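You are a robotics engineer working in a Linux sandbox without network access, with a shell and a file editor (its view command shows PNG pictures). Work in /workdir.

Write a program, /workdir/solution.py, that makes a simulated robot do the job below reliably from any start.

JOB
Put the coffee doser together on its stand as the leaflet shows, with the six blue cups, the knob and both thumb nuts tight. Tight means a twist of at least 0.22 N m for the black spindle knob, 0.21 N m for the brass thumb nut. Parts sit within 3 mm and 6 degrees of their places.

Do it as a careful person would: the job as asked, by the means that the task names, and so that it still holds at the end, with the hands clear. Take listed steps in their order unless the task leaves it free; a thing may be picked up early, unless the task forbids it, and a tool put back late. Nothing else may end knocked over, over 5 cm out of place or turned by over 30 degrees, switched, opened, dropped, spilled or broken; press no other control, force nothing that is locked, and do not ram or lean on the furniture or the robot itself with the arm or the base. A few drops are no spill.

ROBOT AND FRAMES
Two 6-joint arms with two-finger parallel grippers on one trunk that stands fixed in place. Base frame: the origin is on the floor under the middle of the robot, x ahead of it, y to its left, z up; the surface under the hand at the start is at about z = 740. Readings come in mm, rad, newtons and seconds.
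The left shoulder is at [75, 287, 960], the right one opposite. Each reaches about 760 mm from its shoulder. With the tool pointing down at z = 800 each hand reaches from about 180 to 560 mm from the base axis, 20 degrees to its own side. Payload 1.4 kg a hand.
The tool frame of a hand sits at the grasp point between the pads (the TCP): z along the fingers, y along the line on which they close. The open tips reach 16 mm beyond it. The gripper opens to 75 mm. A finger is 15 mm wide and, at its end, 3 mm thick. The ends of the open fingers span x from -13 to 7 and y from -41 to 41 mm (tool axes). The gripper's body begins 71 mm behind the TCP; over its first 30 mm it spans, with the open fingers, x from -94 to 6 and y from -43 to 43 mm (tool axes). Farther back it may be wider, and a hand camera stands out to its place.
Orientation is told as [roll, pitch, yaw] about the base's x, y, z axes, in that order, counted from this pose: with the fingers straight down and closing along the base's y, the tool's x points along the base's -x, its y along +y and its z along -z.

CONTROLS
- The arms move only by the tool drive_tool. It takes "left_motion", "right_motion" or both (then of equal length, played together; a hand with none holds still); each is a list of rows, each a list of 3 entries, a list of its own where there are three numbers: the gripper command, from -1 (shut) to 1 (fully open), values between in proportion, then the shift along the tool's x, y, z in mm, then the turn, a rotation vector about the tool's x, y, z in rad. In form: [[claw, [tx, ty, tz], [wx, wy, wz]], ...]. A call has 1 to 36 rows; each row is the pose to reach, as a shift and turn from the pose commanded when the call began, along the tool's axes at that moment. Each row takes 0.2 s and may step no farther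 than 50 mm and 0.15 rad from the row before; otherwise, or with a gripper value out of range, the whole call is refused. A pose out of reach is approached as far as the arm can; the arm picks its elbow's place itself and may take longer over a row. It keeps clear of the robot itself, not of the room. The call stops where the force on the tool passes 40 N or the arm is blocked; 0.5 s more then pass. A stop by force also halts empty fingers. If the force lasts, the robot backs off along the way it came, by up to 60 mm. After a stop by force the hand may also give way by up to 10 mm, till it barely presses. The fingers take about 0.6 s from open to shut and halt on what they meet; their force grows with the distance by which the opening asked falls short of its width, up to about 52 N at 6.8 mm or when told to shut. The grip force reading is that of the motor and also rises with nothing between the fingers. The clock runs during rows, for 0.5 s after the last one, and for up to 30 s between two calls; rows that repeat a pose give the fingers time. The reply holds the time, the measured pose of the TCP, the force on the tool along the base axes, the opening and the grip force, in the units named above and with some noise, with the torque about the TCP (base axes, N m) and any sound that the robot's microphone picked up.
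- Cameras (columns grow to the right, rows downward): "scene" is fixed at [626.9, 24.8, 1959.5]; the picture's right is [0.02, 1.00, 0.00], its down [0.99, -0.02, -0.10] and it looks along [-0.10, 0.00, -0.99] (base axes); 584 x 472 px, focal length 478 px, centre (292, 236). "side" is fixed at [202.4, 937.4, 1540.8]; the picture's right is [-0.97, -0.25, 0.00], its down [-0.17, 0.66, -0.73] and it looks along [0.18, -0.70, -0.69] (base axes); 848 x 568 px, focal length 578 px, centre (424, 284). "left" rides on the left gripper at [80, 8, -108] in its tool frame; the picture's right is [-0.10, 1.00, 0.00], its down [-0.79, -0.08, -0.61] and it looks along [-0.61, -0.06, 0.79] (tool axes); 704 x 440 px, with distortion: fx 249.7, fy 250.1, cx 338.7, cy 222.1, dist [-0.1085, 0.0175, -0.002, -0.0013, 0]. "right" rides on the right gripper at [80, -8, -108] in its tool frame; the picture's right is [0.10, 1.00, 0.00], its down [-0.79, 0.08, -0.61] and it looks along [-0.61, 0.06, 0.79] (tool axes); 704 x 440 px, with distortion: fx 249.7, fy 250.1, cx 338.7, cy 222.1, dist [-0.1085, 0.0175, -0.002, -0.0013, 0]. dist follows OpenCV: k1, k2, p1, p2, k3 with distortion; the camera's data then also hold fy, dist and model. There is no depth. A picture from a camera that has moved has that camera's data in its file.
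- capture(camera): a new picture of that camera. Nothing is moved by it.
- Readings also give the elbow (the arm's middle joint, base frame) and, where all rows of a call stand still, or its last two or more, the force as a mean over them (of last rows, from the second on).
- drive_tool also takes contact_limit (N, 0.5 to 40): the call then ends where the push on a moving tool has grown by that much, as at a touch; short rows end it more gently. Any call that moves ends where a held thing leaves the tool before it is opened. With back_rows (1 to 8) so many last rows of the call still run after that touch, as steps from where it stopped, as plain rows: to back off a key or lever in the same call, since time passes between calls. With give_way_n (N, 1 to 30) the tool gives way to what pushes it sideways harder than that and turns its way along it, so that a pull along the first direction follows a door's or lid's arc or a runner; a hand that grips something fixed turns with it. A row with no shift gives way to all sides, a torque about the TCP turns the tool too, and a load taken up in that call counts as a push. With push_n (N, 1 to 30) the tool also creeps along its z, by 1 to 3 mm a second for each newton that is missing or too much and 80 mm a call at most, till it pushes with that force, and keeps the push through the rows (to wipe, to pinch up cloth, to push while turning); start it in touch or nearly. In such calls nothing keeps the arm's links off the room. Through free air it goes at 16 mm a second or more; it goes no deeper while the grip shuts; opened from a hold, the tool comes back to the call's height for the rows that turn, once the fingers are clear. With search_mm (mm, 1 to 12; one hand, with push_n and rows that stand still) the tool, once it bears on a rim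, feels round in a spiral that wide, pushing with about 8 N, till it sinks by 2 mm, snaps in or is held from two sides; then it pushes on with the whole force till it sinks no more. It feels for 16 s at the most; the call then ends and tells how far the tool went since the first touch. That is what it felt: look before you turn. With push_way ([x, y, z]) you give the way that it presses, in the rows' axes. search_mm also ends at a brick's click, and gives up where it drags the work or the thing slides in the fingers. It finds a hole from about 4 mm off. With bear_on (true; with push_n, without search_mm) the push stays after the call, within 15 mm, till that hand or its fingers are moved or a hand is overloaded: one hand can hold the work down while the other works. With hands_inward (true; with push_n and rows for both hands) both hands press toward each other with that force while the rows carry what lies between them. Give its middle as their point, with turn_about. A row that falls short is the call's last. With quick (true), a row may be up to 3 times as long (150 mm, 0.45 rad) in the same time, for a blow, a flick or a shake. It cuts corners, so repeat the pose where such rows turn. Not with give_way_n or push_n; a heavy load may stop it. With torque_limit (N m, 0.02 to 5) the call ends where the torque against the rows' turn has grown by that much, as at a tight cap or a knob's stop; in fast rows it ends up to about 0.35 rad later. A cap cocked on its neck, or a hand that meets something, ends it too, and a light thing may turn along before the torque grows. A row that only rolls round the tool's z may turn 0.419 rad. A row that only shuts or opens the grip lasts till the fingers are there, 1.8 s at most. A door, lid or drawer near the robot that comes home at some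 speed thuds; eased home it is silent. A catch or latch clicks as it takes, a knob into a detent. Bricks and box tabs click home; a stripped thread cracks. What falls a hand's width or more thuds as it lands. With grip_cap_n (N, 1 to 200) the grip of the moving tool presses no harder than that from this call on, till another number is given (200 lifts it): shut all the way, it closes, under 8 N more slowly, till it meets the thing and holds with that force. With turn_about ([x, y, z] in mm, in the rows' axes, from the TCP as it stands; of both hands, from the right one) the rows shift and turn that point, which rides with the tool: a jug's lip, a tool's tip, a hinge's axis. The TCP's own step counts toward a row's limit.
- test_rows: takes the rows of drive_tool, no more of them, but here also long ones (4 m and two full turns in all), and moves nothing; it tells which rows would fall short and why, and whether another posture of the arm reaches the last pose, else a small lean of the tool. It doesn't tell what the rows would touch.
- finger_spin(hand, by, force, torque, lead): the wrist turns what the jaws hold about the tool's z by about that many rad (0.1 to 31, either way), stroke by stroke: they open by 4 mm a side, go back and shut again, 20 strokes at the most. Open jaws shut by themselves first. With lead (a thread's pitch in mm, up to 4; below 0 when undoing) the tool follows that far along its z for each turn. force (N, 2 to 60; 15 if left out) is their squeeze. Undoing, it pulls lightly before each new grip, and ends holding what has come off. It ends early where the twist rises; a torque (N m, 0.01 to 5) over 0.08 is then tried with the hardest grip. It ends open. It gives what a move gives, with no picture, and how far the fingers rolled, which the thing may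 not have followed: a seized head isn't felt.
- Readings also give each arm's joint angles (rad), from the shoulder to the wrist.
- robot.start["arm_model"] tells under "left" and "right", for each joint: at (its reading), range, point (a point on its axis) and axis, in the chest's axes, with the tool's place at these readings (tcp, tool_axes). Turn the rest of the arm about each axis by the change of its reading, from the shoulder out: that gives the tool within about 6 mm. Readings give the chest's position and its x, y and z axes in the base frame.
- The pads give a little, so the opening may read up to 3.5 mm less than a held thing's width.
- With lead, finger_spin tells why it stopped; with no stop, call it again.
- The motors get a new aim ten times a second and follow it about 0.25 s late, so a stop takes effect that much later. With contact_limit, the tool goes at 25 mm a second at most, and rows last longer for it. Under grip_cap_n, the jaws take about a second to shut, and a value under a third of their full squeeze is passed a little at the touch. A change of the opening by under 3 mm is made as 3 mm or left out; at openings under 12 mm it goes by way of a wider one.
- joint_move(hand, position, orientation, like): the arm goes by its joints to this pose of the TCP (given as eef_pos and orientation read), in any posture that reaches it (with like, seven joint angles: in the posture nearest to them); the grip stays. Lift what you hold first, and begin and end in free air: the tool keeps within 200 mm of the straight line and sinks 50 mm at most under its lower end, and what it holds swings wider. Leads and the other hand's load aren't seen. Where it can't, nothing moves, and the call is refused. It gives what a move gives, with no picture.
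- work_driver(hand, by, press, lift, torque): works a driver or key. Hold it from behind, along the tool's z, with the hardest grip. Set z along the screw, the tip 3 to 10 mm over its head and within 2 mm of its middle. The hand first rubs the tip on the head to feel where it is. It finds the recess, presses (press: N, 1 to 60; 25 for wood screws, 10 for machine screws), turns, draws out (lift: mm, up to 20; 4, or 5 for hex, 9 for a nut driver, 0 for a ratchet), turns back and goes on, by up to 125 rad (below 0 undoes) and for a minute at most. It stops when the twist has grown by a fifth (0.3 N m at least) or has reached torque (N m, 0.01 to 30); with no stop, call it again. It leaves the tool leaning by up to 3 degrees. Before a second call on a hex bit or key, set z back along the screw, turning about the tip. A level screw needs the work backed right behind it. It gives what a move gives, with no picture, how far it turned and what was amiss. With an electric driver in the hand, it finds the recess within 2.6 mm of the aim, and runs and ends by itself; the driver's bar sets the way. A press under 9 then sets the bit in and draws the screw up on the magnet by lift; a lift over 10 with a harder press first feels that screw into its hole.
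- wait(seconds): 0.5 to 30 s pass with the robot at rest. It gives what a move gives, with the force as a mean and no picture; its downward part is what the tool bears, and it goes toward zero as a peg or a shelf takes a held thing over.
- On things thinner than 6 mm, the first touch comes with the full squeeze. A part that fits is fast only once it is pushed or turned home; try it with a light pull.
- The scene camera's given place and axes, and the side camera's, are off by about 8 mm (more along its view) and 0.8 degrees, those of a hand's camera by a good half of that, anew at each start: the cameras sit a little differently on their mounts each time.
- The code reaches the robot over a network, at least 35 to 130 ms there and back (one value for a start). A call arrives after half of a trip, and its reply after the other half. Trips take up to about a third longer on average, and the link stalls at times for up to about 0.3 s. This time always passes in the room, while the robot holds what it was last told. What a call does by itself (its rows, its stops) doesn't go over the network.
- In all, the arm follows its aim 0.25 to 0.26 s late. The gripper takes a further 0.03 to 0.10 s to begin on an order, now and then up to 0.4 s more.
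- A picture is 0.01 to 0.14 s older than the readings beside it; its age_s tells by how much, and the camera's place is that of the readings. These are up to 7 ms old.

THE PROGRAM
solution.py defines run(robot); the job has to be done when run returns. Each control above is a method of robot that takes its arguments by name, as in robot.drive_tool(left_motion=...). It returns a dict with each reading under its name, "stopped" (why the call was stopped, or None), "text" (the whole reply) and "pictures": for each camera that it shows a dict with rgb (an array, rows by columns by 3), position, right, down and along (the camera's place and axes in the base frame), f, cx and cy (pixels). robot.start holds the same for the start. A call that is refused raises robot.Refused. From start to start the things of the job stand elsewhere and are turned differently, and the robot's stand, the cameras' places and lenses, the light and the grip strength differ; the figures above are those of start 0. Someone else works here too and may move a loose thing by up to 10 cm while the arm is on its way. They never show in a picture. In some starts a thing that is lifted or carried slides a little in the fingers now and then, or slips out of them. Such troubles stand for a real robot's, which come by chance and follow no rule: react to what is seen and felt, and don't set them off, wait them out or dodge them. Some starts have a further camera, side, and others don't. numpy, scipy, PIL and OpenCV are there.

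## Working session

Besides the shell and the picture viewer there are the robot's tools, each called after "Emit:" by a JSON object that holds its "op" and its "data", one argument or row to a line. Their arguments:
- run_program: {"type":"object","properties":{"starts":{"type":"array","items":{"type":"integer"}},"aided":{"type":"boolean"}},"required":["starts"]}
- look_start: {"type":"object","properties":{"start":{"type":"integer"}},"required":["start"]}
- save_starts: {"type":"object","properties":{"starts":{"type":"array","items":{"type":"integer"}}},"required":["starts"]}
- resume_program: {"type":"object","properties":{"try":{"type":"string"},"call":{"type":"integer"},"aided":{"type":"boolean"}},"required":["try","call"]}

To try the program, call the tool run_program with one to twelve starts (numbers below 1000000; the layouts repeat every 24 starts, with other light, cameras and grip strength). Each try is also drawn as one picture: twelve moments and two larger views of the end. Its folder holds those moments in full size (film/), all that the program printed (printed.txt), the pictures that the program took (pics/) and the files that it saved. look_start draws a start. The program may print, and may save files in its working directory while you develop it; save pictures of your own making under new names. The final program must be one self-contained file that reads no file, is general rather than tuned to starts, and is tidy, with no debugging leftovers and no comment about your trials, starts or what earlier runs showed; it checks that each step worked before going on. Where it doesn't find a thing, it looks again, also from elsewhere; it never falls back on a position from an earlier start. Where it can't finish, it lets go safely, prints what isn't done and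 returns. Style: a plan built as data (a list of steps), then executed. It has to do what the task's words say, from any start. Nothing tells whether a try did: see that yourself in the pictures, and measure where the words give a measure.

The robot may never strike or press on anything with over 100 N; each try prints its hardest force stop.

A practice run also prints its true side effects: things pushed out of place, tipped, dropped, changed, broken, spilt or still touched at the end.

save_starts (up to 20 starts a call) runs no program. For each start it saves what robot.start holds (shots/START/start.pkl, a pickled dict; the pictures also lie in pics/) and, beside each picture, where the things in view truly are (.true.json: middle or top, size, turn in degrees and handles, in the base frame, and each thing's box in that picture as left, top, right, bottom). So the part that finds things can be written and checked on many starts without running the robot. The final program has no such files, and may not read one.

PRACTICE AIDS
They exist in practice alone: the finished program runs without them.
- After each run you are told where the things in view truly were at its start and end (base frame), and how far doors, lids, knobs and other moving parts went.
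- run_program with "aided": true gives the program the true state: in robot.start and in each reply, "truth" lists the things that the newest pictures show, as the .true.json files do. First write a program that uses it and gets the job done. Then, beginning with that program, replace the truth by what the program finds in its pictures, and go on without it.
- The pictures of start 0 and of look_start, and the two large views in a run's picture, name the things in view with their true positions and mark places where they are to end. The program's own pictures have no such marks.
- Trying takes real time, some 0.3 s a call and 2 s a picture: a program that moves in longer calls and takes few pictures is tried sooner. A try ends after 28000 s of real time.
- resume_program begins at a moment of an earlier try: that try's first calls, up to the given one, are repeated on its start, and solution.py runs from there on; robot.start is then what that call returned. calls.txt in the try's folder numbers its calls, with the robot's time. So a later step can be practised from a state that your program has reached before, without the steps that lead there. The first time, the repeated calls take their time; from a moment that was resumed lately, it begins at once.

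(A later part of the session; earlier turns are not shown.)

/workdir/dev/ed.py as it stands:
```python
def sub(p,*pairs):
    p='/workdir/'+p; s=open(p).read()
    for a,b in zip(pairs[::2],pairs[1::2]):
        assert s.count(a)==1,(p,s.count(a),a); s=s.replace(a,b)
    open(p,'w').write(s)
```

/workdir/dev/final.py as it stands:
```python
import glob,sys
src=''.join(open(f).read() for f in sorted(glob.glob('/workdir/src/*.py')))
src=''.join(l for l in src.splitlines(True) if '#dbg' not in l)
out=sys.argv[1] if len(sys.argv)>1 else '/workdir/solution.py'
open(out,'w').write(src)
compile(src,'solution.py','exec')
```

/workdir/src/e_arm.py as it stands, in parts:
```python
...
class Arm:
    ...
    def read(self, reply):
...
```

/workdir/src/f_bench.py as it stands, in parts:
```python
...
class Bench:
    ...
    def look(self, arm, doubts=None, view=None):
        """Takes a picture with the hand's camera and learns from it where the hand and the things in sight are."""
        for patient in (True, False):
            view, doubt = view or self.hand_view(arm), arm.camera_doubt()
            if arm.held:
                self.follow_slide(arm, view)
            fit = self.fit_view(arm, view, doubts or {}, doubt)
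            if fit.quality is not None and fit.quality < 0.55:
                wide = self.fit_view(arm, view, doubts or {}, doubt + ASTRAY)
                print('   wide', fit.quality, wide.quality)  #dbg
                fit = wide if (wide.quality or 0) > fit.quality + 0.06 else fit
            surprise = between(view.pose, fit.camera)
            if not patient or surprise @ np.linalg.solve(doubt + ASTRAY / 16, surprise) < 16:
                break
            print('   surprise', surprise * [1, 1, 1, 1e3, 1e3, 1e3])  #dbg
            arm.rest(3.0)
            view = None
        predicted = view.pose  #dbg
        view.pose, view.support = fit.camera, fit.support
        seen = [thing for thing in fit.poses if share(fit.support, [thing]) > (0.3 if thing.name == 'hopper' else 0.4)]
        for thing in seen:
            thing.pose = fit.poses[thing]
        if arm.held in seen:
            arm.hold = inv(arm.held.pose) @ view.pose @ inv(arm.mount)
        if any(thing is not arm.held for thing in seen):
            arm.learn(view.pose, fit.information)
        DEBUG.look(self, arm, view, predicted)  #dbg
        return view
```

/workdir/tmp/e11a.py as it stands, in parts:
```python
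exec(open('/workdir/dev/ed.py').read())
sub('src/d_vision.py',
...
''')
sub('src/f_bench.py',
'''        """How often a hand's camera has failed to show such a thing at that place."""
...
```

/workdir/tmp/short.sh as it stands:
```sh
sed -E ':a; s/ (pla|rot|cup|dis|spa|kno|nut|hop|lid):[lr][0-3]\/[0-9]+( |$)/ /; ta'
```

```bash
cd /workdir; grep -n "\.support" src/*; python3 - <<'E'
exec(open('/workdir/dev/ed.py').read())
sub('src/f_bench.py',"""        view.pose, view.support = fit.camera, fit.support
""","""        view.pose = fit.camera
        view.support = fit.support  #dbg
""")
E
sleep 240; cat tmp/o1.txt tmp/o2.txt | sh tmp/short.sh | cut -c1-250; cat /tmp/bash_jobs.1000/cac165f812aa/stdout /tmp/bash_jobs.1000/cac165f812aa/stderr
```

```text
src/f_bench.py:222:        view.pose, view.support = fit.camera, fit.support
src/f_bench.py:223:        seen = [thing for thing in fit.poses if share(fit.support, [thing]) > (0.3 if thing.name == 'hopper' else 0.4)]
L12 040_start252 | [l100/47] bri:r12/47~12,40 [l100/47] [r100/47] 
L13 040_start253 | [l100/47] bri:r13/44~16,40 [l100/50] [r100/52] lid:r4/56
L14 028_start206 spa:l1/35>(270,-135) | cup:r5/60 [l130/23] bri:l7/30~4,38 [l130/30] nut:r7/52 [l110/44] hop:r1/23>(305,-30) lid:r5/58
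L15 038_start231 | [l130/23] bri:r5/40~0,27 [l130/23] [r130/23] 
L16 038_start232 nut:l2/35>(515,530) | [l130/30] bri:r5/44~0,28 [l130/30] [r130/30] 
L17 038_start233 | [l130/23] bri:r5/47~0,28 [l130/23] [r120/35] 
L18 041_start210 | cup:l4/44 !!knob no hand  [l110/53] bri:r13/47~16,40 [l90/52] [r90/52] hop:r7/55 lid:r6/60
L19 036_start211 | cup:r4/47 kno:l5/24 [l130/16] bri:r5/40~0,27 [l130/16] nut:l8/52 [l130/23] 
L20 036_start212 hop:l2/44>(305,530) | [l130/23] bri:l7/40~4,39 [l120/30] [l100/47] 
L21 038_start237 | [l130/23] bri:l5/30~0,38 [l130/23] [l120/35] 
L22 040_start262 hop:r1/35>(410,-520) | cup:r5/60 [l110/35] bri:l12/40~12,39 [l110/47] [l90/53] hop:r1/23>(375,-30) lid:r3/35>(375,-30) 
L23 038_start239 | [l130/23] bri:l7/35~4,38 [l120/30] [l100/44] hop:r7/55 
```

```bash
cd /workdir; sleep 60; cat tmp/o1.txt | sh tmp/short.sh | cut -c1-250; cat /tmp/bash_jobs.1000/cac165f812aa/rc; python3 dev/final.py; wc solution.py
```

```text
L0 036_start216 | kno:l5/50 [l130/23] bri:l8/30~4,38 [l130/35] [l110/47] hop:r2/40>(305,40) lid:r5/58
L1 040_start241 hop:l2/47>(620,530) | [l130/23] bri:l7/35~4,38 [l130/30] [l100/44] 
L2 028_start194 nut:l3/40>(305,530) | spa:l6/52 [l130/23] bri:l7/35~4,38 [l120/30] [l100/44] hop:r4/47 
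L3 040_start243 | [l130/16] bri:l5/23~0,37 [l130/23] [l130/35] 
L4 040_start244 | [l130/23] bri:l7/23~4,37 [l120/30] [l120/44] lid:r1/23>(305,40) 
L5 040_start245 spa:l3/44>(620,530) | [r110/35] bri:r7/47~4,40 [l120/40] [r120/40] 
L6 028_start198 | [l130/23] bri:r5/40~0,27 [l130/23] nut:r4/52 [r130/23] 
L7 038_start223 | cup:l6/53 spa:l5/50 [l130/16] bri:l5/23~0,37 [l130/23] [l120/30] hop:r4/47 
L8 038_start224 | [l130/23] bri:r6/47~0,28 [l130/23] [r120/35] 
L9 040_start249 nut:l3/30>(375,530) | [l130/23] bri:l5/35~0,38 [l130/23] [l120/40] 
L10 036_start202 nut:l9/50>(620,530) | [l110/35] bri:r7/47~4,40 [l120/40] [r110/40] 
L11 038_start227 nut:l2/30>(620,460) | [l130/23] bri:r5/44~0,28 [l130/23] [r120/35] 
0
 1999 12511 96692 solution.py
```

Emit:
{"op": "run_program", "data": {
  "starts": [400,401,402,403,404,405,406,407,408,409,410,411]
}}

```text
start 400: the program ran to its end; ended at 1978 s after 714 calls; force stops 0; side effects: none; picture: runs/042_start400/film.png
truly, at the start (base frame, mm): white wear plate middle [508.0, 250.0, 751.0], turned -70.0 degrees; cup rotor middle [312.0, 224.0, 758.0], turned -83.0 degrees; blue dosing cup middle [314.0, 61.0, 762.0], turned 78.0 degrees; blue dosing cup middle [292.0, -372.0, 762.0], turned -173.0 degrees; blue dosing cup middle [683.0, -265.0, 762.0], turned 29.0 degrees; blue dosing cup middle [382.0, -474.0, 762.0], turned 72.0 degrees; blue dosing cup middle [488.0, -526.0, 762.0], turned -165.0 degrees; blue dosing cup middle [219.0, -431.0, 762.0], turned 86.0 degrees; gold top disc middle [415.0, 411.0, 752.0], turned -93.0 degrees; black spacer middle [259.0, -285.0, 762.0], turned 70.0 degrees; black spacer middle [390.0, -309.0, 762.0], turned 161.0 degrees; hopper bridge middle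 [409.0, -185.0, 746.0], turned -1.0 degrees; clear hopper middle [466.0, -372.0, 782.0], turned -7.0 degrees; hopper lid middle [621.0, -437.0, 755.0], turned 137.0 degrees; black spindle knob middle [230.0, -55.0, 751.0], turned -101.0 degrees; brass thumb nut middle [250.0, 88.0, 747.0], turned -53.0 degrees
truly, at the end (base frame, mm): white wear plate middle [468.0, 5.0, 796.0], turned -90.0 degrees; cup rotor middle [468.0, 5.0, 813.0], turned -90.0 degrees; blue dosing cup middle [520.0, 5.0, 817.0], turned 119.0 degrees; blue dosing cup middle [442.0, 50.0, 817.0], turned -83.0 degrees; blue dosing cup middle [442.0, -41.0, 817.0], turned 60.0 degrees; blue dosing cup middle [494.0, 50.0, 817.0], turned 142.0 degrees; blue dosing cup middle [494.0, -40.0, 817.0], turned -105.0 degrees; blue dosing cup middle [416.0, 5.0, 817.0], turned -154.0 degrees; gold top disc middle [468.0, 5.0, 843.0], turned -150.0 degrees; black spacer middle [520.0, 102.0, 821.0], turned 110.0 degrees; black spacer middle [520.0, -91.0, 821.0], turned -168.0 degrees; hopper bridge middle [521.0, 5.0, 849.0], turned 90.0 degrees; clear hopper middle [520.0, 5.0, 883.0], turned 44.0 degrees; hopper lid middle [520.0, 6.0, 934.0], turned 178.0 degrees; black spindle knob middle [468.0, 5.0, 866.0], turned -84.0 degrees; brass thumb nut middle [520.0, -92.0, 862.0], turned 152.0 degrees

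start 401: the program ran to its end; ended at 1890 s after 668 calls; force stops 0; side effects: none; picture: runs/042_start401/film.png
truly, at the start (base frame, mm): white wear plate middle [508.0, 300.0, 751.0], turned -70.0 degrees; cup rotor middle [301.0, 238.0, 758.0], turned -167.0 degrees; blue dosing cup middle [279.0, 33.0, 762.0], turned -32.0 degrees; blue dosing cup middle [426.0, -360.0, 762.0], turned 133.0 degrees; blue dosing cup middle [644.0, -128.0, 762.0], turned 16.0 degrees; blue dosing cup middle [385.0, -279.0, 762.0], turned -50.0 degrees; blue dosing cup middle [318.0, -422.0, 762.0], turned 176.0 degrees; blue dosing cup middle [578.0, -431.0, 762.0], turned -50.0 degrees; gold top disc middle [404.0, 463.0, 752.0], turned -92.0 degrees; black spacer middle [354.0, -212.0, 762.0], turned 150.0 degrees; black spacer middle [306.0, -110.0, 762.0], turned 9.0 degrees; hopper bridge middle [453.0, -128.0, 746.0], turned 0.0 degrees; clear hopper middle [629.0, -327.0, 782.0], turned -66.0 degrees; hopper lid middle [426.0, -450.0, 755.0], turned -93.0 degrees; black spindle knob middle [297.0, -42.0, 751.0], turned 169.0 degrees; brass thumb nut middle [243.0, 111.0, 747.0], turned -33.0 degrees
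truly, at the end (base frame, mm): white wear plate middle [468.0, 55.0, 796.0], turned -89.0 degrees; cup rotor middle [468.0, 55.0, 813.0], turned -150.0 degrees; blue dosing cup middle [520.0, 55.0, 817.0], turned 16.0 degrees; blue dosing cup middle [494.0, 10.0, 817.0], turned -178.0 degrees; blue dosing cup middle [415.0, 55.0, 817.0], turned 25.0 degrees; blue dosing cup middle [442.0, 99.0, 817.0], turned -21.0 degrees; blue dosing cup middle [442.0, 10.0, 817.0], turned -105.0 degrees; blue dosing cup middle [494.0, 100.0, 817.0], turned 19.0 degrees; gold top disc middle [468.0, 55.0, 843.0], turned -150.0 degrees; black spacer middle [520.0, -42.0, 821.0], turned 160.0 degrees; black spacer middle [520.0, 152.0, 821.0], turned 49.0 degrees; hopper bridge middle [520.0, 55.0, 849.0], turned 90.0 degrees; clear hopper middle [520.0, 54.0, 883.0], turned -10.0 degrees; hopper lid middle [520.0, 55.0, 934.0], turned -34.0 degrees; black spindle knob middle [468.0, 55.0, 866.0], turned 161.0 degrees; brass thumb nut middle [520.0, 152.0, 862.0], turned -5.0 degrees
Trouble: the disc is not where it was

start 402: the program ran to its end; ended at 736 s after 391 calls; force stops 0; side effects: none; picture: runs/042_start402/film.png
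truly, at the start (base frame, mm): white wear plate middle [631.0, 321.0, 751.0], turned -72.0 degrees; cup rotor middle [427.0, 256.0, 758.0], turned -83.0 degrees; blue dosing cup middle [420.0, -406.0, 762.0], turned 170.0 degrees; blue dosing cup middle [487.0, -319.0, 762.0], turned -3.0 degrees; blue dosing cup middle [372.0, -21.0, 762.0], turned -111.0 degrees; blue dosing cup middle [570.0, -407.0, 762.0], turned -73.0 degrees; blue dosing cup middle [349.0, -286.0, 762.0], turned -142.0 degrees; blue dosing cup middle [412.0, -118.0, 762.0], turned 15.0 degrees; gold top disc middle [529.0, 462.0, 752.0], turned -99.0 degrees; black spacer middle [403.0, 128.0, 762.0], turned -152.0 degrees; black spacer middle [441.0, 74.0, 762.0], turned -117.0 degrees; hopper bridge middle [588.0, -125.0, 746.0], turned 1.0 degrees; clear hopper middle [628.0, -235.0, 788.0], turned -90.0 degrees; hopper lid middle [784.0, -313.0, 755.0], turned -62.0 degrees; black spindle knob middle [702.0, 78.0, 751.0], turned 84.0 degrees; brass thumb nut middle [310.0, -21.0, 747.0], turned 166.0 degrees
truly, at the end (base frame, mm): white wear plate middle [568.0, 55.0, 796.0], turned -90.0 degrees; cup rotor middle [568.0, 55.0, 813.0], turned -90.0 degrees; blue dosing cup middle [542.0, 10.0, 817.0], turned -140.0 degrees; blue dosing cup middle [594.0, 10.0, 817.0], turned 36.0 degrees; blue dosing cup middle [620.0, 55.0, 817.0], turned -82.0 degrees; blue dosing cup middle [542.0, 100.0, 817.0], turned -24.0 degrees; blue dosing cup middle [516.0, 55.0, 817.0], turned -112.0 degrees; blue dosing cup middle [594.0, 100.0, 817.0], turned 35.0 degrees; gold top disc middle [568.0, 55.0, 843.0], turned -150.0 degrees; black spacer middle [620.0, -42.0, 821.0], turned -172.0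 degrees; black spacer middle [620.0, 152.0, 821.0], turned -108.0 degrees; hopper bridge middle [588.0, -125.0, 746.0], turned 1.0 degrees; clear hopper middle [628.0, -235.0, 788.0], turned -90.0 degrees; hopper lid middle [784.0, -313.0, 755.0], turned -62.0 degrees; black spindle knob middle [702.0, 78.0, 751.0], turned 84.0 degrees; brass thumb nut middle [310.0, -21.0, 747.0], turned 166.0 degrees
Trouble: no hand can take the knob to its place
Trouble: no hand can take the knob to its place
Trouble: no hand can take the knob to its place
Trouble: no hand can take the knob to its place
Trouble: no hand can take the knob to its place
Trouble: no hand can take the knob to its place
Not done: put on the knob
Not done: screw down the knob
Not done: put on the bridge
Not done: put on the nut
Not done: screw down the nut
Not done: put on the nut
Not done: screw down the nut
Not done: put on the hopper
Not done: put on the lid

start 403: the program ran to its end; ended at 1914 s after 645 calls; force stops 0; side effects: none; picture: runs/042_start403/film.png
truly, at the start (base frame, mm): white wear plate middle [463.0, 387.0, 751.0], turned -75.0 degrees; cup rotor middle [281.0, 308.0, 758.0], turned -89.0 degrees; blue dosing cup middle [387.0, -208.0, 762.0], turned 8.0 degrees; blue dosing cup middle [249.0, -127.0, 762.0], turned -100.0 degrees; blue dosing cup middle [225.0, 71.0, 762.0], turned -163.0 degrees; blue dosing cup middle [226.0, -283.0, 762.0], turned 1.0 degrees; blue dosing cup middle [559.0, -100.0, 762.0], turned 179.0 degrees; blue dosing cup middle [496.0, -298.0, 762.0], turned 171.0 degrees; gold top disc middle [346.0, 494.0, 752.0], turned -85.0 degrees; black spacer middle [277.0, 57.0, 762.0], turned -70.0 degrees; black spacer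 middle [334.0, -219.0, 762.0], turned -2.0 degrees; hopper bridge middle [402.0, -72.0, 746.0], turned 0.0 degrees; clear hopper middle [528.0, 18.0, 782.0], turned -2.0 degrees; hopper lid middle [318.0, -404.0, 755.0], turned 47.0 degrees; black spindle knob middle [220.0, 155.0, 751.0], turned -122.0 degrees; brass thumb nut middle [200.0, -96.0, 747.0], turned 91.0 degrees
truly, at the end (base frame, mm): white wear plate middle [418.0, 105.0, 796.0], turned -90.0 degrees; cup rotor middle [418.0, 105.0, 813.0], turned -90.0 degrees; blue dosing cup middle [444.0, 151.0, 817.0], turned 49.0 degrees; blue dosing cup middle [470.0, 105.0, 817.0], turned -41.0 degrees; blue dosing cup middle [366.0, 105.0, 817.0], turned 87.0 degrees; blue dosing cup middle [392.0, 60.0, 817.0], turned 91.0 degrees; blue dosing cup middle [392.0, 150.0, 817.0], turned -170.0 degrees; blue dosing cup middle [444.0, 60.0, 817.0], turned -150.0 degrees; gold top disc middle [418.0, 105.0, 843.0], turned -150.0 degrees; black spacer middle [470.0, 202.0, 821.0], turned -30.0 degrees; black spacer middle [470.0, 8.0, 821.0], turned -22.0 degrees; hopper bridge middle [470.0, 104.0, 849.0], turned -90.0 degrees; clear hopper middle [471.0, 105.0, 883.0], turned 19.0 degrees; hopper lid middle [471.0, 105.0, 934.0], turned 147.0 degrees; black spindle knob middle [418.0, 105.0, 866.0], turned 147.0 degrees; brass thumb nut middle [470.0, 8.0, 862.0], turned 161.0 degrees
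Trouble: the right arm has no free way

start 404: the program ran to its end; ended at 2009 s after 729 calls; force stops 0; side effects: none; picture: runs/042_start404/film.png
truly, at the start (base frame, mm): white wear plate middle [558.0, 350.0, 751.0], turned -70.0 degrees; cup rotor middle [366.0, 314.0, 758.0], turned -76.0 degrees; blue dosing cup middle [297.0, -219.0, 762.0], turned 19.0 degrees; blue dosing cup middle [480.0, -272.0, 762.0], turned 74.0 degrees; blue dosing cup middle [697.0, -69.0, 762.0], turned 169.0 degrees; blue dosing cup middle [304.0, -15.0, 762.0], turned -170.0 degrees; blue dosing cup middle [644.0, -181.0, 762.0], turned 64.0 degrees; blue dosing cup middle [624.0, -342.0, 762.0], turned 14.0 degrees; gold top disc middle [480.0, 517.0, 752.0], turned -95.0 degrees; black spacer middle [358.0, 41.0, 762.0], turned 163.0 degrees; black spacer middle [369.0, 147.0, 762.0], turned 37.0 degrees; hopper bridge middle [502.0, -74.0, 746.0], turned 0.0 degrees; clear hopper middle [664.0, 74.0, 782.0], turned -79.0 degrees; hopper lid middle [453.0, -353.0, 755.0], turned -178.0 degrees; black spindle knob middle [331.0, -127.0, 751.0], turned 28.0 degrees; brass thumb nut middle [305.0, 57.0, 747.0], turned -86.0 degrees
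truly, at the end (base frame, mm): white wear plate middle [518.0, 105.0, 796.0], turned -90.0 degrees; cup rotor middle [518.0, 105.0, 813.0], turned -90.0 degrees; blue dosing cup middle [543.0, 150.0, 817.0], turned 48.0 degrees; blue dosing cup middle [544.0, 60.0, 817.0], turned 104.0 degrees; blue dosing cup middle [466.0, 105.0, 817.0], turned 180.0 degrees; blue dosing cup middle [570.0, 105.0, 817.0], turned -131.0 degrees; blue dosing cup middle [492.0, 60.0, 817.0], turned 93.0 degrees; blue dosing cup middle [491.0, 150.0, 817.0], turned 54.0 degrees; gold top disc middle [518.0, 105.0, 843.0], turned -150.0 degrees; black spacer middle [570.0, 202.0, 821.0], turned -177.0 degrees; black spacer middle [570.0, 8.0, 821.0], turned 13.0 degrees; hopper bridge middle [571.0, 105.0, 849.0], turned -90.0 degrees; clear hopper middle [571.0, 105.0, 883.0], turned -55.0 degrees; hopper lid middle [570.0, 104.0, 934.0], turned -137.0 degrees; black spindle knob middle [518.0, 105.0, 866.0], turned 46.0 degrees; brass thumb nut middle [570.0, 202.0, 862.0], turned -78.0 degrees

start 405: the program ran to its end; ended at 1900 s after 666 calls; force stops 0; side effects: none; picture: runs/042_start405/film.png
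truly, at the start (base frame, mm): white wear plate middle [508.0, 400.0, 751.0], turned -70.0 degrees; cup rotor middle [299.0, 416.0, 758.0], turned -85.0 degrees; blue dosing cup middle [529.0, -352.0, 762.0], turned 77.0 degrees; blue dosing cup middle [373.0, -351.0, 762.0], turned -31.0 degrees; blue dosing cup middle [320.0, -244.0, 762.0], turned -22.0 degrees; blue dosing cup middle [243.0, -81.0, 762.0], turned 65.0 degrees; blue dosing cup middle [253.0, -310.0, 762.0], turned -118.0 degrees; blue dosing cup middle [243.0, -223.0, 762.0], turned 11.0 degrees; gold top disc middle [405.0, 592.0, 752.0], turned 88.0 degrees; black spacer middle [243.0, -26.0, 762.0], turned -13.0 degrees; black spacer middle [340.0, 142.0, 762.0], turned -2.0 degrees; hopper bridge middle [443.0, -33.0, 746.0], turned -2.0 degrees; clear hopper middle [620.0, -209.0, 782.0], turned -74.0 degrees; hopper lid middle [412.0, -204.0, 755.0], turned -79.0 degrees; black spindle knob middle [289.0, 91.0, 751.0], turned -80.0 degrees; brass thumb nut middle [323.0, 230.0, 747.0], turned -135.0 degrees
truly, at the end (base frame, mm): white wear plate middle [468.0, 155.0, 796.0], turned -90.0 degrees; cup rotor middle [468.0, 155.0, 813.0], turned -150.0 degrees; blue dosing cup middle [494.0, 110.0, 817.0], turned 128.0 degrees; blue dosing cup middle [442.0, 110.0, 817.0], turned 23.0 degrees; blue dosing cup middle [442.0, 200.0, 817.0], turned 22.0 degrees; blue dosing cup middle [520.0, 155.0, 817.0], turned 144.0 degrees; blue dosing cup middle [416.0, 155.0, 817.0], turned -58.0 degrees; blue dosing cup middle [494.0, 201.0, 817.0], turned 72.0 degrees; gold top disc middle [468.0, 155.0, 843.0], turned 30.0 degrees; black spacer middle [520.0, 58.0, 821.0], turned 36.0 degrees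; black spacer middle [520.0, 252.0, 821.0], turned 8.0 degrees; hopper bridge middle [520.0, 155.0, 849.0], turned -90.0 degrees; clear hopper middle [521.0, 155.0, 883.0], turned -43.0 degrees; hopper lid middle [520.0, 155.0, 934.0], turned -50.0 degrees; black spindle knob middle [468.0, 155.0, 866.0], turned -77.0 degrees; brass thumb nut middle [520.0, 252.0, 862.0], turned -147.0 degrees
Trouble: the left arm was stopped: stopped in row 7 (left hand): the held thing left the tool; the commanded pose is now the measured one

start 406: the program ran to its end; ended at 2112 s after 780 calls; force stops 0; side effects: none; picture: runs/042_start406/film.png
truly, at the start (base frame, mm): white wear plate middle [608.0, 400.0, 751.0], turned -70.0 degrees; cup rotor middle [423.0, 370.0, 758.0], turned -78.0 degrees; blue dosing cup middle [440.0, 62.0, 762.0], turned -179.0 degrees; blue dosing cup middle [503.0, -289.0, 762.0], turned -2.0 degrees; blue dosing cup middle [427.0, -274.0, 762.0], turned -41.0 degrees; blue dosing cup middle [765.0, -141.0, 762.0], turned -141.0 degrees; blue dosing cup middle [500.0, -203.0, 762.0], turned -49.0 degrees; blue dosing cup middle [342.0, -46.0, 762.0], turned -156.0 degrees; gold top disc middle [503.0, 562.0, 752.0], turned -92.0 degrees; black spacer middle [408.0, -104.0, 762.0], turned -123.0 degrees; black spacer middle [325.0, -130.0, 762.0], turned -145.0 degrees; hopper bridge middle [562.0, -24.0, 746.0], turned -1.0 degrees; clear hopper middle [628.0, -135.0, 788.0], turned -90.0 degrees; hopper lid middle [672.0, -257.0, 755.0], turned 104.0 degrees; black spindle knob middle [380.0, 86.0, 751.0], turned -150.0 degrees; brass thumb nut middle [367.0, 167.0, 747.0], turned -176.0 degrees
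truly, at the end (base frame, mm): white wear plate middle [568.0, 155.0, 796.0], turned -89.0 degrees; cup rotor middle [568.0, 155.0, 813.0], turned -90.0 degrees; blue dosing cup middle [620.0, 155.0, 817.0], turned -159.0 degrees; blue dosing cup middle [542.0, 200.0, 817.0], turned 38.0 degrees; blue dosing cup middle [542.0, 110.0, 817.0], turned -11.0 degrees; blue dosing cup middle [516.0, 154.0, 817.0], turned -122.0 degrees; blue dosing cup middle [594.0, 110.0, 817.0], turned -19.0 degrees; blue dosing cup middle [594.0, 200.0, 817.0], turned -135.0 degrees; gold top disc middle [568.0, 155.0, 843.0], turned -150.0 degrees; black spacer middle [620.0, 58.0, 821.0], turned -94.0 degrees; black spacer middle [620.0, 253.0, 821.0], turned -105.0 degrees; hopper bridge middle [621.0, 155.0, 849.0], turned -90.0 degrees; clear hopper middle [621.0, 155.0, 883.0], turned -48.0 degrees; hopper lid middle [621.0, 155.0, 934.0], turned 174.0 degrees; black spindle knob middle [568.0, 155.0, 866.0], turned -140.0 degrees; brass thumb nut middle [620.0, 58.0, 862.0], turned 159.0 degrees

start 407: the program ran to its end; ended at 1952 s after 715 calls; force stops 0; side effects: none; picture: runs/042_start407/film.png
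truly, at the start (base frame, mm): white wear plate middle [558.0, 350.0, 751.0], turned -70.0 degrees; cup rotor middle [346.0, 298.0, 758.0], turned -153.0 degrees; blue dosing cup middle [386.0, 7.0, 762.0], turned 91.0 degrees; blue dosing cup middle [294.0, -309.0, 762.0], turned 91.0 degrees; blue dosing cup middle [537.0, -147.0, 762.0], turned 100.0 degrees; blue dosing cup middle [552.0, -271.0, 762.0], turned -142.0 degrees; blue dosing cup middle [318.0, 1.0, 762.0], turned -15.0 degrees; blue dosing cup middle [473.0, -218.0, 762.0], turned 50.0 degrees; gold top disc middle [527.0, 508.0, 752.0], turned -94.0 degrees; black spacer middle [303.0, -169.0, 762.0], turned -66.0 degrees; black spacer middle [388.0, -257.0, 762.0], turned 69.0 degrees; hopper bridge middle [480.0, -73.0, 746.0], turned -2.0 degrees; clear hopper middle [673.0, -32.0, 782.0], turned 1.0 degrees; hopper lid middle [695.0, -219.0, 755.0], turned 137.0 degrees; black spindle knob middle [318.0, 113.0, 751.0], turned 21.0 degrees; brass thumb nut middle [292.0, 493.0, 747.0], turned 70.0 degrees
truly, at the end (base frame, mm): white wear plate middle [518.0, 105.0, 796.0], turned -90.0 degrees; cup rotor middle [518.0, 105.0, 813.0], turned -149.0 degrees; blue dosing cup middle [543.0, 150.0, 817.0], turned 101.0 degrees; blue dosing cup middle [466.0, 104.0, 817.0], turned -169.0 degrees; blue dosing cup middle [492.0, 59.0, 817.0], turned 150.0 degrees; blue dosing cup middle [544.0, 60.0, 817.0], turned -111.0 degrees; blue dosing cup middle [570.0, 106.0, 817.0], turned 26.0 degrees; blue dosing cup middle [491.0, 150.0, 817.0], turned 71.0 degrees; gold top disc middle [518.0, 105.0, 843.0], turned -150.0 degrees; black spacer middle [570.0, 202.0, 821.0], turned -29.0 degrees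; black spacer middle [570.0, 8.0, 821.0], turned 90.0 degrees; hopper bridge middle [571.0, 105.0, 849.0], turned -90.0 degrees; clear hopper middle [571.0, 105.0, 883.0], turned 23.0 degrees; hopper lid middle [571.0, 105.0, 934.0], turned 158.0 degrees; black spindle knob middle [518.0, 105.0, 866.0], turned 41.0 degrees; brass thumb nut middle [570.0, 202.0, 862.0], turned -28.0 degrees
Trouble: the left arm was stopped: stopped in row 5 (left hand): the held thing left the tool; the commanded pose is now the measured one

start 408: the program ran to its end; ended at 2006 s after 701 calls; force stops 0; side effects: none; picture: runs/042_start408/film.png
truly, at the start (base frame, mm): white wear plate middle [558.0, 400.0, 751.0], turned -70.0 degrees; cup rotor middle [357.0, 356.0, 758.0], turned -76.0 degrees; blue dosing cup middle [296.0, 146.0, 762.0], turned -45.0 degrees; blue dosing cup middle [548.0, -260.0, 762.0], turned 94.0 degrees; blue dosing cup middle [447.0, -153.0, 762.0], turned 161.0 degrees; blue dosing cup middle [349.0, -3.0, 762.0], turned -54.0 degrees; blue dosing cup middle [411.0, -82.0, 762.0], turned 4.0 degrees; blue dosing cup middle [439.0, -346.0, 762.0], turned 157.0 degrees; gold top disc middle [513.0, 546.0, 752.0], turned -85.0 degrees; black spacer middle [360.0, 155.0, 762.0], turned 34.0 degrees; black spacer middle [275.0, 75.0, 762.0], turned -4.0 degrees; hopper bridge middle [502.0, -20.0, 746.0], turned 3.0 degrees; clear hopper middle [659.0, -123.0, 782.0], turned -93.0 degrees; hopper lid middle [725.0, -263.0, 755.0], turned -141.0 degrees; black spindle knob middle [667.0, 170.0, 751.0], turned -48.0 degrees; brass thumb nut middle [279.0, -23.0, 747.0], turned 128.0 degrees
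truly, at the end (base frame, mm): white wear plate middle [518.0, 155.0, 796.0], turned -91.0 degrees; cup rotor middle [518.0, 155.0, 813.0], turned -90.0 degrees; blue dosing cup middle [570.0, 155.0, 817.0], turned -4.0 degrees; blue dosing cup middle [492.0, 110.0, 817.0], turned 124.0 degrees; blue dosing cup middle [492.0, 200.0, 817.0], turned -159.0 degrees; blue dosing cup middle [544.0, 110.0, 817.0], turned -25.0 degrees; blue dosing cup middle [544.0, 200.0, 817.0], turned 24.0 degrees; blue dosing cup middle [466.0, 155.0, 817.0], turned -162.0 degrees; gold top disc middle [518.0, 155.0, 843.0], turned -150.0 degrees; black spacer middle [570.0, 252.0, 821.0], turned 44.0 degrees; black spacer middle [570.0, 58.0, 821.0], turned 26.0 degrees; hopper bridge middle [571.0, 155.0, 849.0], turned -90.0 degrees; clear hopper middle [571.0, 154.0, 883.0], turned -24.0 degrees; hopper lid middle [571.0, 155.0, 934.0], turned -110.0 degrees; black spindle knob middle [518.0, 155.0, 866.0], turned -32.0 degrees; brass thumb nut middle [570.0, 252.0, 862.0], turned 157.0 degrees
Trouble: the cup is not where it was

start 409: the program ran to its end; ended at 1934 s after 680 calls; force stops 0; side effects: none; picture: runs/042_start409/film.png
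truly, at the start (base frame, mm): white wear plate middle [556.0, 313.0, 751.0], turned 179.0 degrees; cup rotor middle [347.0, 288.0, 758.0], turned -96.0 degrees; blue dosing cup middle [397.0, 2.0, 762.0], turned 63.0 degrees; blue dosing cup middle [324.0, -308.0, 762.0], turned 24.0 degrees; blue dosing cup middle [657.0, -194.0, 762.0], turned 146.0 degrees; blue dosing cup middle [401.0, -387.0, 762.0], turned -119.0 degrees; blue dosing cup middle [681.0, -74.0, 762.0], turned 116.0 degrees; blue dosing cup middle [357.0, -137.0, 762.0], turned 98.0 degrees; gold top disc middle [436.0, 502.0, 752.0], turned -99.0 degrees; black spacer middle [302.0, -106.0, 762.0], turned 38.0 degrees; black spacer middle [297.0, 95.0, 762.0], turned -161.0 degrees; hopper bridge middle [503.0, -78.0, 746.0], turned 0.0 degrees; clear hopper middle [640.0, 24.0, 782.0], turned -66.0 degrees; hopper lid middle [498.0, -305.0, 755.0], turned -136.0 degrees; black spindle knob middle [332.0, 44.0, 751.0], turned 2.0 degrees; brass thumb nut middle [313.0, -48.0, 747.0], turned 58.0 degrees
truly, at the end (base frame, mm): white wear plate middle [518.0, 105.0, 796.0], turned -91.0 degrees; cup rotor middle [518.0, 105.0, 813.0], turned -90.0 degrees; blue dosing cup middle [570.0, 105.0, 817.0], turned 94.0 degrees; blue dosing cup middle [492.0, 60.0, 817.0], turned 25.0 degrees; blue dosing cup middle [492.0, 150.0, 817.0], turned 166.0 degrees; blue dosing cup middle [544.0, 60.0, 817.0], turned -70.0 degrees; blue dosing cup middle [466.0, 106.0, 817.0], turned 127.0 degrees; blue dosing cup middle [544.0, 150.0, 817.0], turned 119.0 degrees; gold top disc middle [518.0, 105.0, 843.0], turned -151.0 degrees; black spacer middle [570.0, 202.0, 821.0], turned 80.0 degrees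; black spacer middle [570.0, 8.0, 821.0], turned 169.0 degrees; hopper bridge middle [570.0, 105.0, 849.0], turned -90.0 degrees; clear hopper middle [570.0, 105.0, 883.0], turned -49.0 degrees; hopper lid middle [570.0, 105.0, 934.0], turned -95.0 degrees; black spindle knob middle [518.0, 105.0, 866.0], turned -4.0 degrees; brass thumb nut middle [570.0, 202.0, 862.0], turned 68.0 degrees

start 410: the program ran to its end; ended at 1827 s after 664 calls; force stops 0; side effects: none; picture: runs/042_start410/film.png
truly, at the start (base frame, mm): white wear plate middle [560.0, 357.0, 751.0], turned -74.0 degrees; cup rotor middle [334.0, 317.0, 758.0], turned -94.0 degrees; blue dosing cup middle [310.0, -180.0, 762.0], turned 89.0 degrees; blue dosing cup middle [484.0, -210.0, 762.0], turned -177.0 degrees; blue dosing cup middle [365.0, -158.0, 762.0], turned 86.0 degrees; blue dosing cup middle [366.0, -409.0, 762.0], turned 178.0 degrees; blue dosing cup middle [425.0, -320.0, 762.0], turned -5.0 degrees; blue dosing cup middle [479.0, -274.0, 762.0], turned 110.0 degrees; gold top disc middle [466.0, 502.0, 752.0], turned -104.0 degrees; black spacer middle [331.0, 52.0, 762.0], turned 61.0 degrees; black spacer middle [671.0, 89.0, 762.0], turned 21.0 degrees; hopper bridge middle [486.0, -77.0, 746.0], turned 2.0 degrees; clear hopper middle [703.0, -199.0, 782.0], turned -116.0 degrees; hopper lid middle [624.0, -345.0, 755.0], turned 134.0 degrees; black spindle knob middle [372.0, 180.0, 751.0], turned 169.0 degrees; brass thumb nut middle [328.0, -67.0, 747.0], turned 15.0 degrees
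truly, at the end (base frame, mm): white wear plate middle [518.0, 105.0, 796.0], turned -90.0 degrees; cup rotor middle [518.0, 105.0, 813.0], turned -150.0 degrees; blue dosing cup middle [570.0, 105.0, 817.0], turned 139.0 degrees; blue dosing cup middle [544.0, 60.0, 817.0], turned -147.0 degrees; blue dosing cup middle [544.0, 150.0, 817.0], turned 116.0 degrees; blue dosing cup middle [466.0, 105.0, 817.0], turned -134.0 degrees; blue dosing cup middle [492.0, 60.0, 817.0], turned 36.0 degrees; blue dosing cup middle [492.0, 150.0, 817.0], turned 131.0 degrees; gold top disc middle [518.0, 105.0, 843.0], turned -150.0 degrees; black spacer middle [570.0, 202.0, 821.0], turned 82.0 degrees; black spacer middle [570.0, 8.0, 821.0], turned 68.0 degrees; hopper bridge middle [570.0, 105.0, 849.0], turned -90.0 degrees; clear hopper middle [571.0, 105.0, 883.0], turned -94.0 degrees; hopper lid middle [571.0, 106.0, 934.0], turned -176.0 degrees; black spindle knob middle [518.0, 105.0, 866.0], turned 143.0 degrees; brass thumb nut middle [570.0, 8.0, 862.0], turned 6.0 degrees

start 411: the program ran to its end; ended at 1896 s after 656 calls; force stops 0; side effects: none; picture: runs/042_start411/film.png
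truly, at the start (base frame, mm): white wear plate middle [508.0, 406.0, 751.0], turned -71.0 degrees; cup rotor middle [316.0, 349.0, 758.0], turned -84.0 degrees; blue dosing cup middle [419.0, -168.0, 762.0], turned -123.0 degrees; blue dosing cup middle [316.0, -20.0, 762.0], turned -56.0 degrees; blue dosing cup middle [426.0, -363.0, 762.0], turned -116.0 degrees; blue dosing cup middle [305.0, -365.0, 762.0], turned 106.0 degrees; blue dosing cup middle [253.0, -36.0, 762.0], turned -161.0 degrees; blue dosing cup middle [297.0, 105.0, 762.0], turned -128.0 degrees; gold top disc middle [411.0, 529.0, 752.0], turned -93.0 degrees; black spacer middle [309.0, 43.0, 762.0], turned 1.0 degrees; black spacer middle [305.0, -280.0, 762.0], turned -139.0 degrees; hopper bridge middle [472.0, -36.0, 746.0], turned 1.0 degrees; clear hopper middle [615.0, -204.0, 782.0], turned 59.0 degrees; hopper lid middle [523.0, -367.0, 755.0], turned 91.0 degrees; black spindle knob middle [340.0, 186.0, 751.0], turned -154.0 degrees; brass thumb nut middle [256.0, 198.0, 747.0], turned -43.0 degrees
truly, at the end (base frame, mm): white wear plate middle [468.0, 155.0, 796.0], turned -89.0 degrees; cup rotor middle [468.0, 155.0, 813.0], turned -150.0 degrees; blue dosing cup middle [442.0, 200.0, 817.0], turned -91.0 degrees; blue dosing cup middle [520.0, 155.0, 817.0], turned -19.0 degrees; blue dosing cup middle [442.0, 110.0, 817.0], turned -66.0 degrees; blue dosing cup middle [416.0, 155.0, 817.0], turned -154.0 degrees; blue dosing cup middle [494.0, 110.0, 817.0], turned -121.0 degrees; blue dosing cup middle [494.0, 200.0, 817.0], turned -108.0 degrees; gold top disc middle [468.0, 155.0, 843.0], turned -151.0 degrees; black spacer middle [520.0, 252.0, 821.0], turned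 40.0 degrees; black spacer middle [520.0, 58.0, 821.0], turned -120.0 degrees; hopper bridge middle [520.0, 155.0, 849.0], turned -90.0 degrees; clear hopper middle [520.0, 155.0, 883.0], turned 91.0 degrees; hopper lid middle [520.0, 155.0, 934.0], turned 140.0 degrees; black spindle knob middle [468.0, 155.0, 866.0], turned -176.0 degrees; brass thumb nut middle [520.0, 58.0, 862.0], turned -119.0 degrees
Trouble: the cup is not where it was
Trouble: the left arm was stopped: stopped in row 6 (left hand): the held thing left the tool; the commanded pose is now the measured one
```

View /workdir/runs/042_start402/film.png

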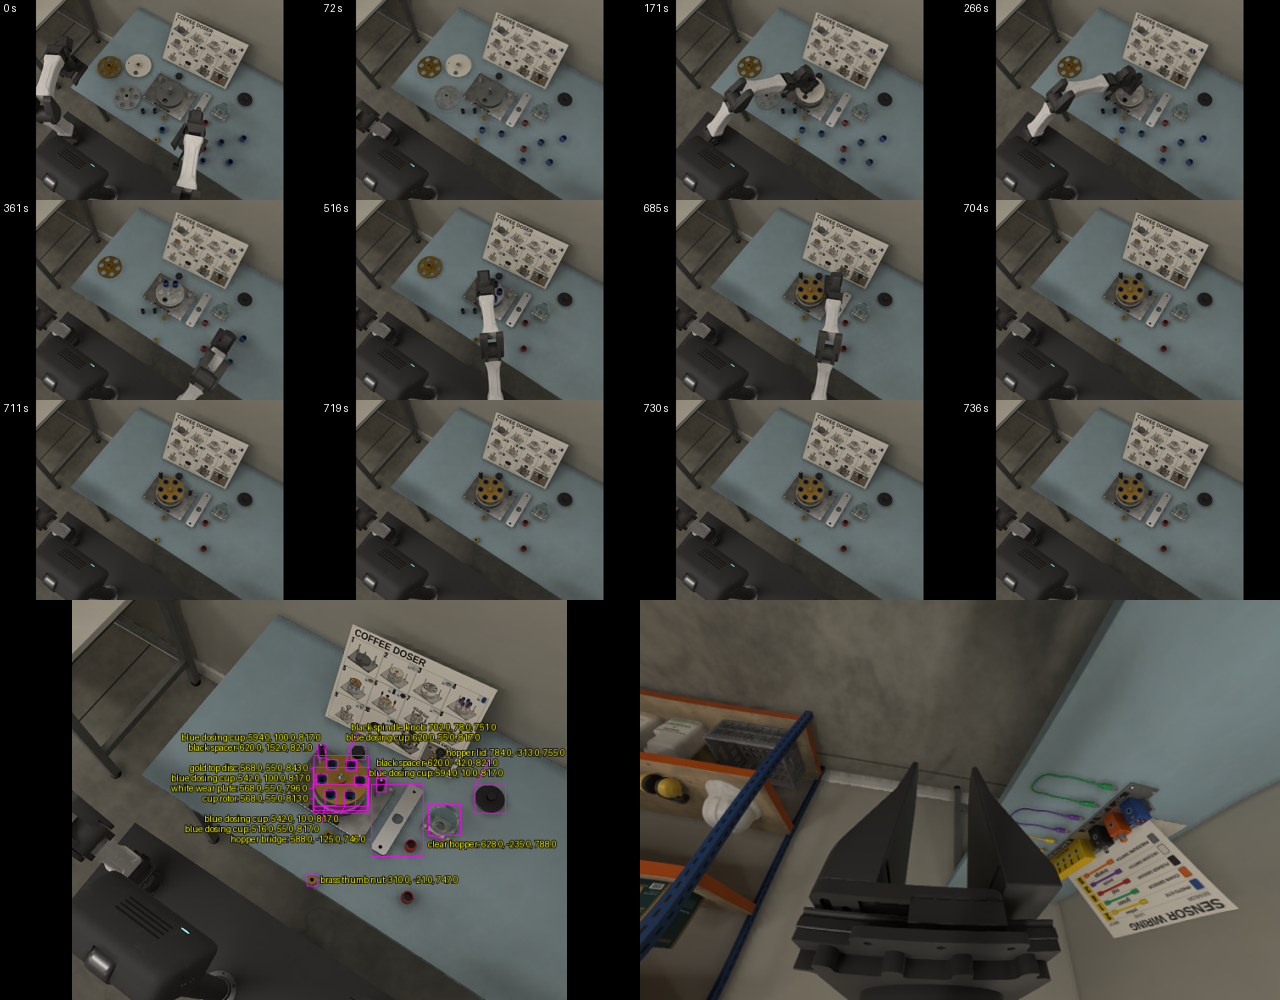

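View /workdir/runs/042_start403/film.png

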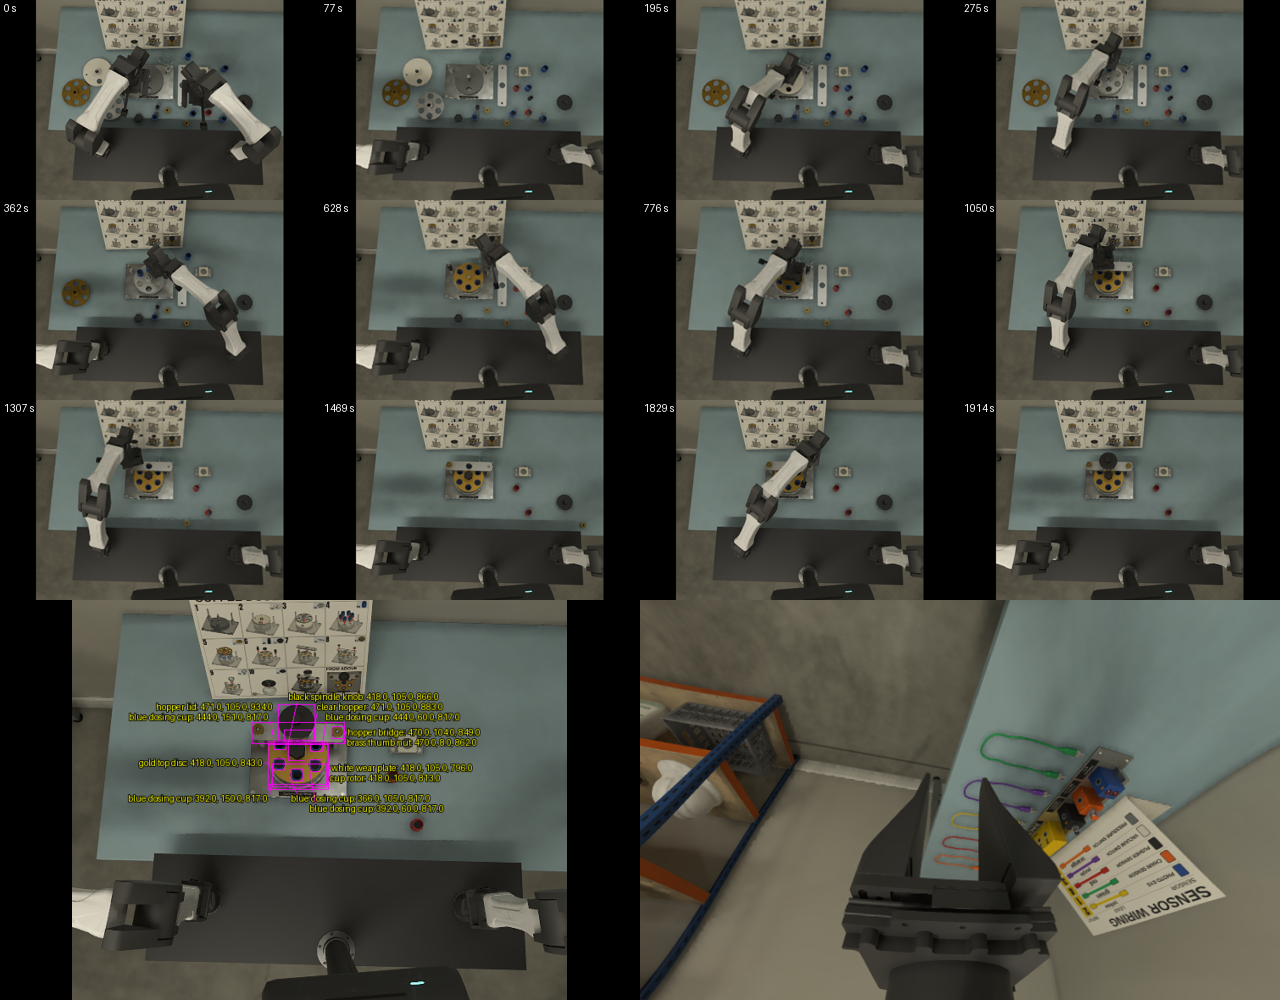

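```bash
cd /workdir; cp solution.py tmp/final_v1.py; cp -r src tmp/src_v1; ls runs/042_start403; cat runs/042_start403/printed.txt; cat tmp/off.py; cat tmp/d7.py; cat tmp/common.py tmp/t3.py
```

```text
calls.txt
film
film.png
pics
printed.txt
solution.py
Trouble: the right arm has no free way
exec(open('/workdir/dev/lib.py').read())
exec(open('/workdir/dev/debug.py').read())
np.set_printoptions(precision=2,suppress=True,linewidth=190)
class Fake:
    def __init__(s,start=0): s.start=pickle.load(open(f'/workdir/shots/{start}/start.pkl','rb')); s.n=0
def load(run,tag):
    b=Bench(Fake()); DEBUG.load(b,pickle.load(open(glob.glob('/workdir/runs/%s*/state_%s.pkl'%(run,tag))[0],'rb'))); return b
from PIL import Image
def views(run):
    d=glob.glob('/workdir/runs/%s*'%run)[0]
    looks=pickle.load(open(d+'/looks.pkl','rb'))
    files={}
    for f in sorted(glob.glob(d+'/pics/*.json')):
        if 'true' in f: continue
        j=json.load(open(f)); files[tuple(np.round(j['position'],1))]=f[:-5]+'.png'
    for L in looks:
        f=files.get(tuple(np.round(L['pic']['position'],1)))
        if not f: continue
        v=View({**L['pic'],'rgb':np.array(Image.open(f).convert('RGB'))}); v.pose=L['pose']; v.mount=L['mount']; v.gap=L['gap']
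        th=[]
        for n,p,s in L['things']:
            if n=='spindle': continue
            if n=='platform': n='trunk'
            t=Thing(n,p);t.state=s;th.append(t)
        v.table_colour=v.measure_table(th); v.n=L['n']; v.L=L
        yield v,th
def rigid(A,B):
    a,b=A.mean(0),B.mean(0); H=(A-a).T@(B-b); t=np.arctan2(H[0,1]-H[1,0],H[0,0]+H[1,1]); R=turn(2,t)[:2,:2]; return lambda P:(P-a)@R.T+b
def compare(things,s):
    T=truth(s); pairs=[]
    for n,c,yaw in T:
        t=min([t for t in things if t.name==n],key=lambda t:norm(origin(t.pose)[:2]-c[:2])); pairs.append((n,c,yaw,t))
    f=rigid(np.array([origin(p[3].pose)[:2] for p in pairs]),np.array([p[1][:2] for p in pairs]))
    return [(n,norm(f(origin(t.pose)[:2])-c[:2]),wrap(yaw_of(t.pose)-(yaw+90*(n!='bridge'))*DEG,t.kind.period)/DEG if t.kind.period else 0) for n,c,yaw,t in pairs]
exec(open('/workdir/tmp/off.py').read())
for run in sys.argv[1:]:
    b=load(run,'ready'); part=b.one('knob'); arm=b.arms[0]; S=b.one('stand')
    print(run,origin(S.pose),origin(part.pose),'rel',S.local([origin(part.pose)]))
    H=holds_of('knob'); T=part.pose@H
    q=arm.joints_for(T); rc=reach_costs(arm,T,25); own=hold_costs(arm,'knob')
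    ok=np.isfinite(rc+own)
    g=np.full(rc.shape,-99.); g[ok]=clearance(arm,q[ok],50,[S])[:,1]
    tb=np.full(rc.shape,-99.); tb[ok]=clearance(arm,q[ok],50,[S])[:,0]
    for li in range(8,len(LEANS)):
        if not ok[li].any(): 
            i=np.unravel_index(np.argmax(arm.margin(q[li])),q[li].shape[:-1]); print('lean %.1f unreachable; best margin %.3f q3 %.3f true %.3f'%(LEANS[li]/DEG,arm.margin(q[li])[i],q[li][i][2],arm.true_joints(q[li][i])[2]), 'own ok',np.isfinite(own[li]).sum()); continue
        i=np.unravel_index(np.argmax(np.minimum(g[li],tb[li]+3)),g[li].shape)
        P,room=hand_cloud(arm,50,4.0); L=S.local(apply(T[li][i],P)); out=[]
        for k,so in enumerate(S.solids):
            d=so.distance(L)-room; j=d.argmin()
            if d[j]<3: out.append('s%d %.1f tool%s'%(k,d[j],P[j].round().astype(int).tolist()))
        print('lean %.1f'%(LEANS[li]/DEG),GRIPS['knob'].spots[i[0]][3::2],i[1]*10,'gap %.1f table %.1f q3 %.2f true %.2f'%(g[li][i],tb[li][i],q[li][i][2],arm.true_joints(q[li][i])[2]),out,'err',between(chain(1.,q[li][i])[0],T[li][i])*[1,1,1,1e3,1e3,1e3])
def grab(bench,thing,goal,mouth):
    g=choose(bench,thing,goal,mouth+20)
    print('**',thing.name,g.arm.hand,'cost %.1f lean %.0f yaw %.0f -> %.0f'%(g.cost,np.degrees(np.arccos(-g.hold[2,2])),wrap(yaw_of(thing.pose@g.hold@DOWN))/DEG,wrap(yaw_of(g.goal@g.hold@DOWN))/DEG))
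    pick(bench,thing,g); bring(bench,g.arm,g.goal,mouth); return g
def fit(bench,thing,goal,mouth,twist=0):
    g=grab(bench,thing,goal,mouth); lower(bench,g.arm,g.goal,twist); let_go(bench,g.arm,'placed')
    thing.pose=goal
    bench.look(g.arm); print('   end',between(goal,thing.pose)*[1,1,1,1e3,1e3,1e3],DEBUG.truth(bench,thing.name)[:6])

def resume(robot,run,tag):
    bench=Bench(Counting(robot)); DEBUG.load(bench,pickle.load(open('/workdir/runs/%s/state_%s.pkl'%(run,tag),'rb'))); return bench
exec(open('/workdir/tmp/common.py').read())
def run(robot):
    bench=resume(robot,'028_start202','s17')
    for step in PLAN[-2:]:
        print(attempt(bench,step.action,step))
    attempt(bench,recover)
```

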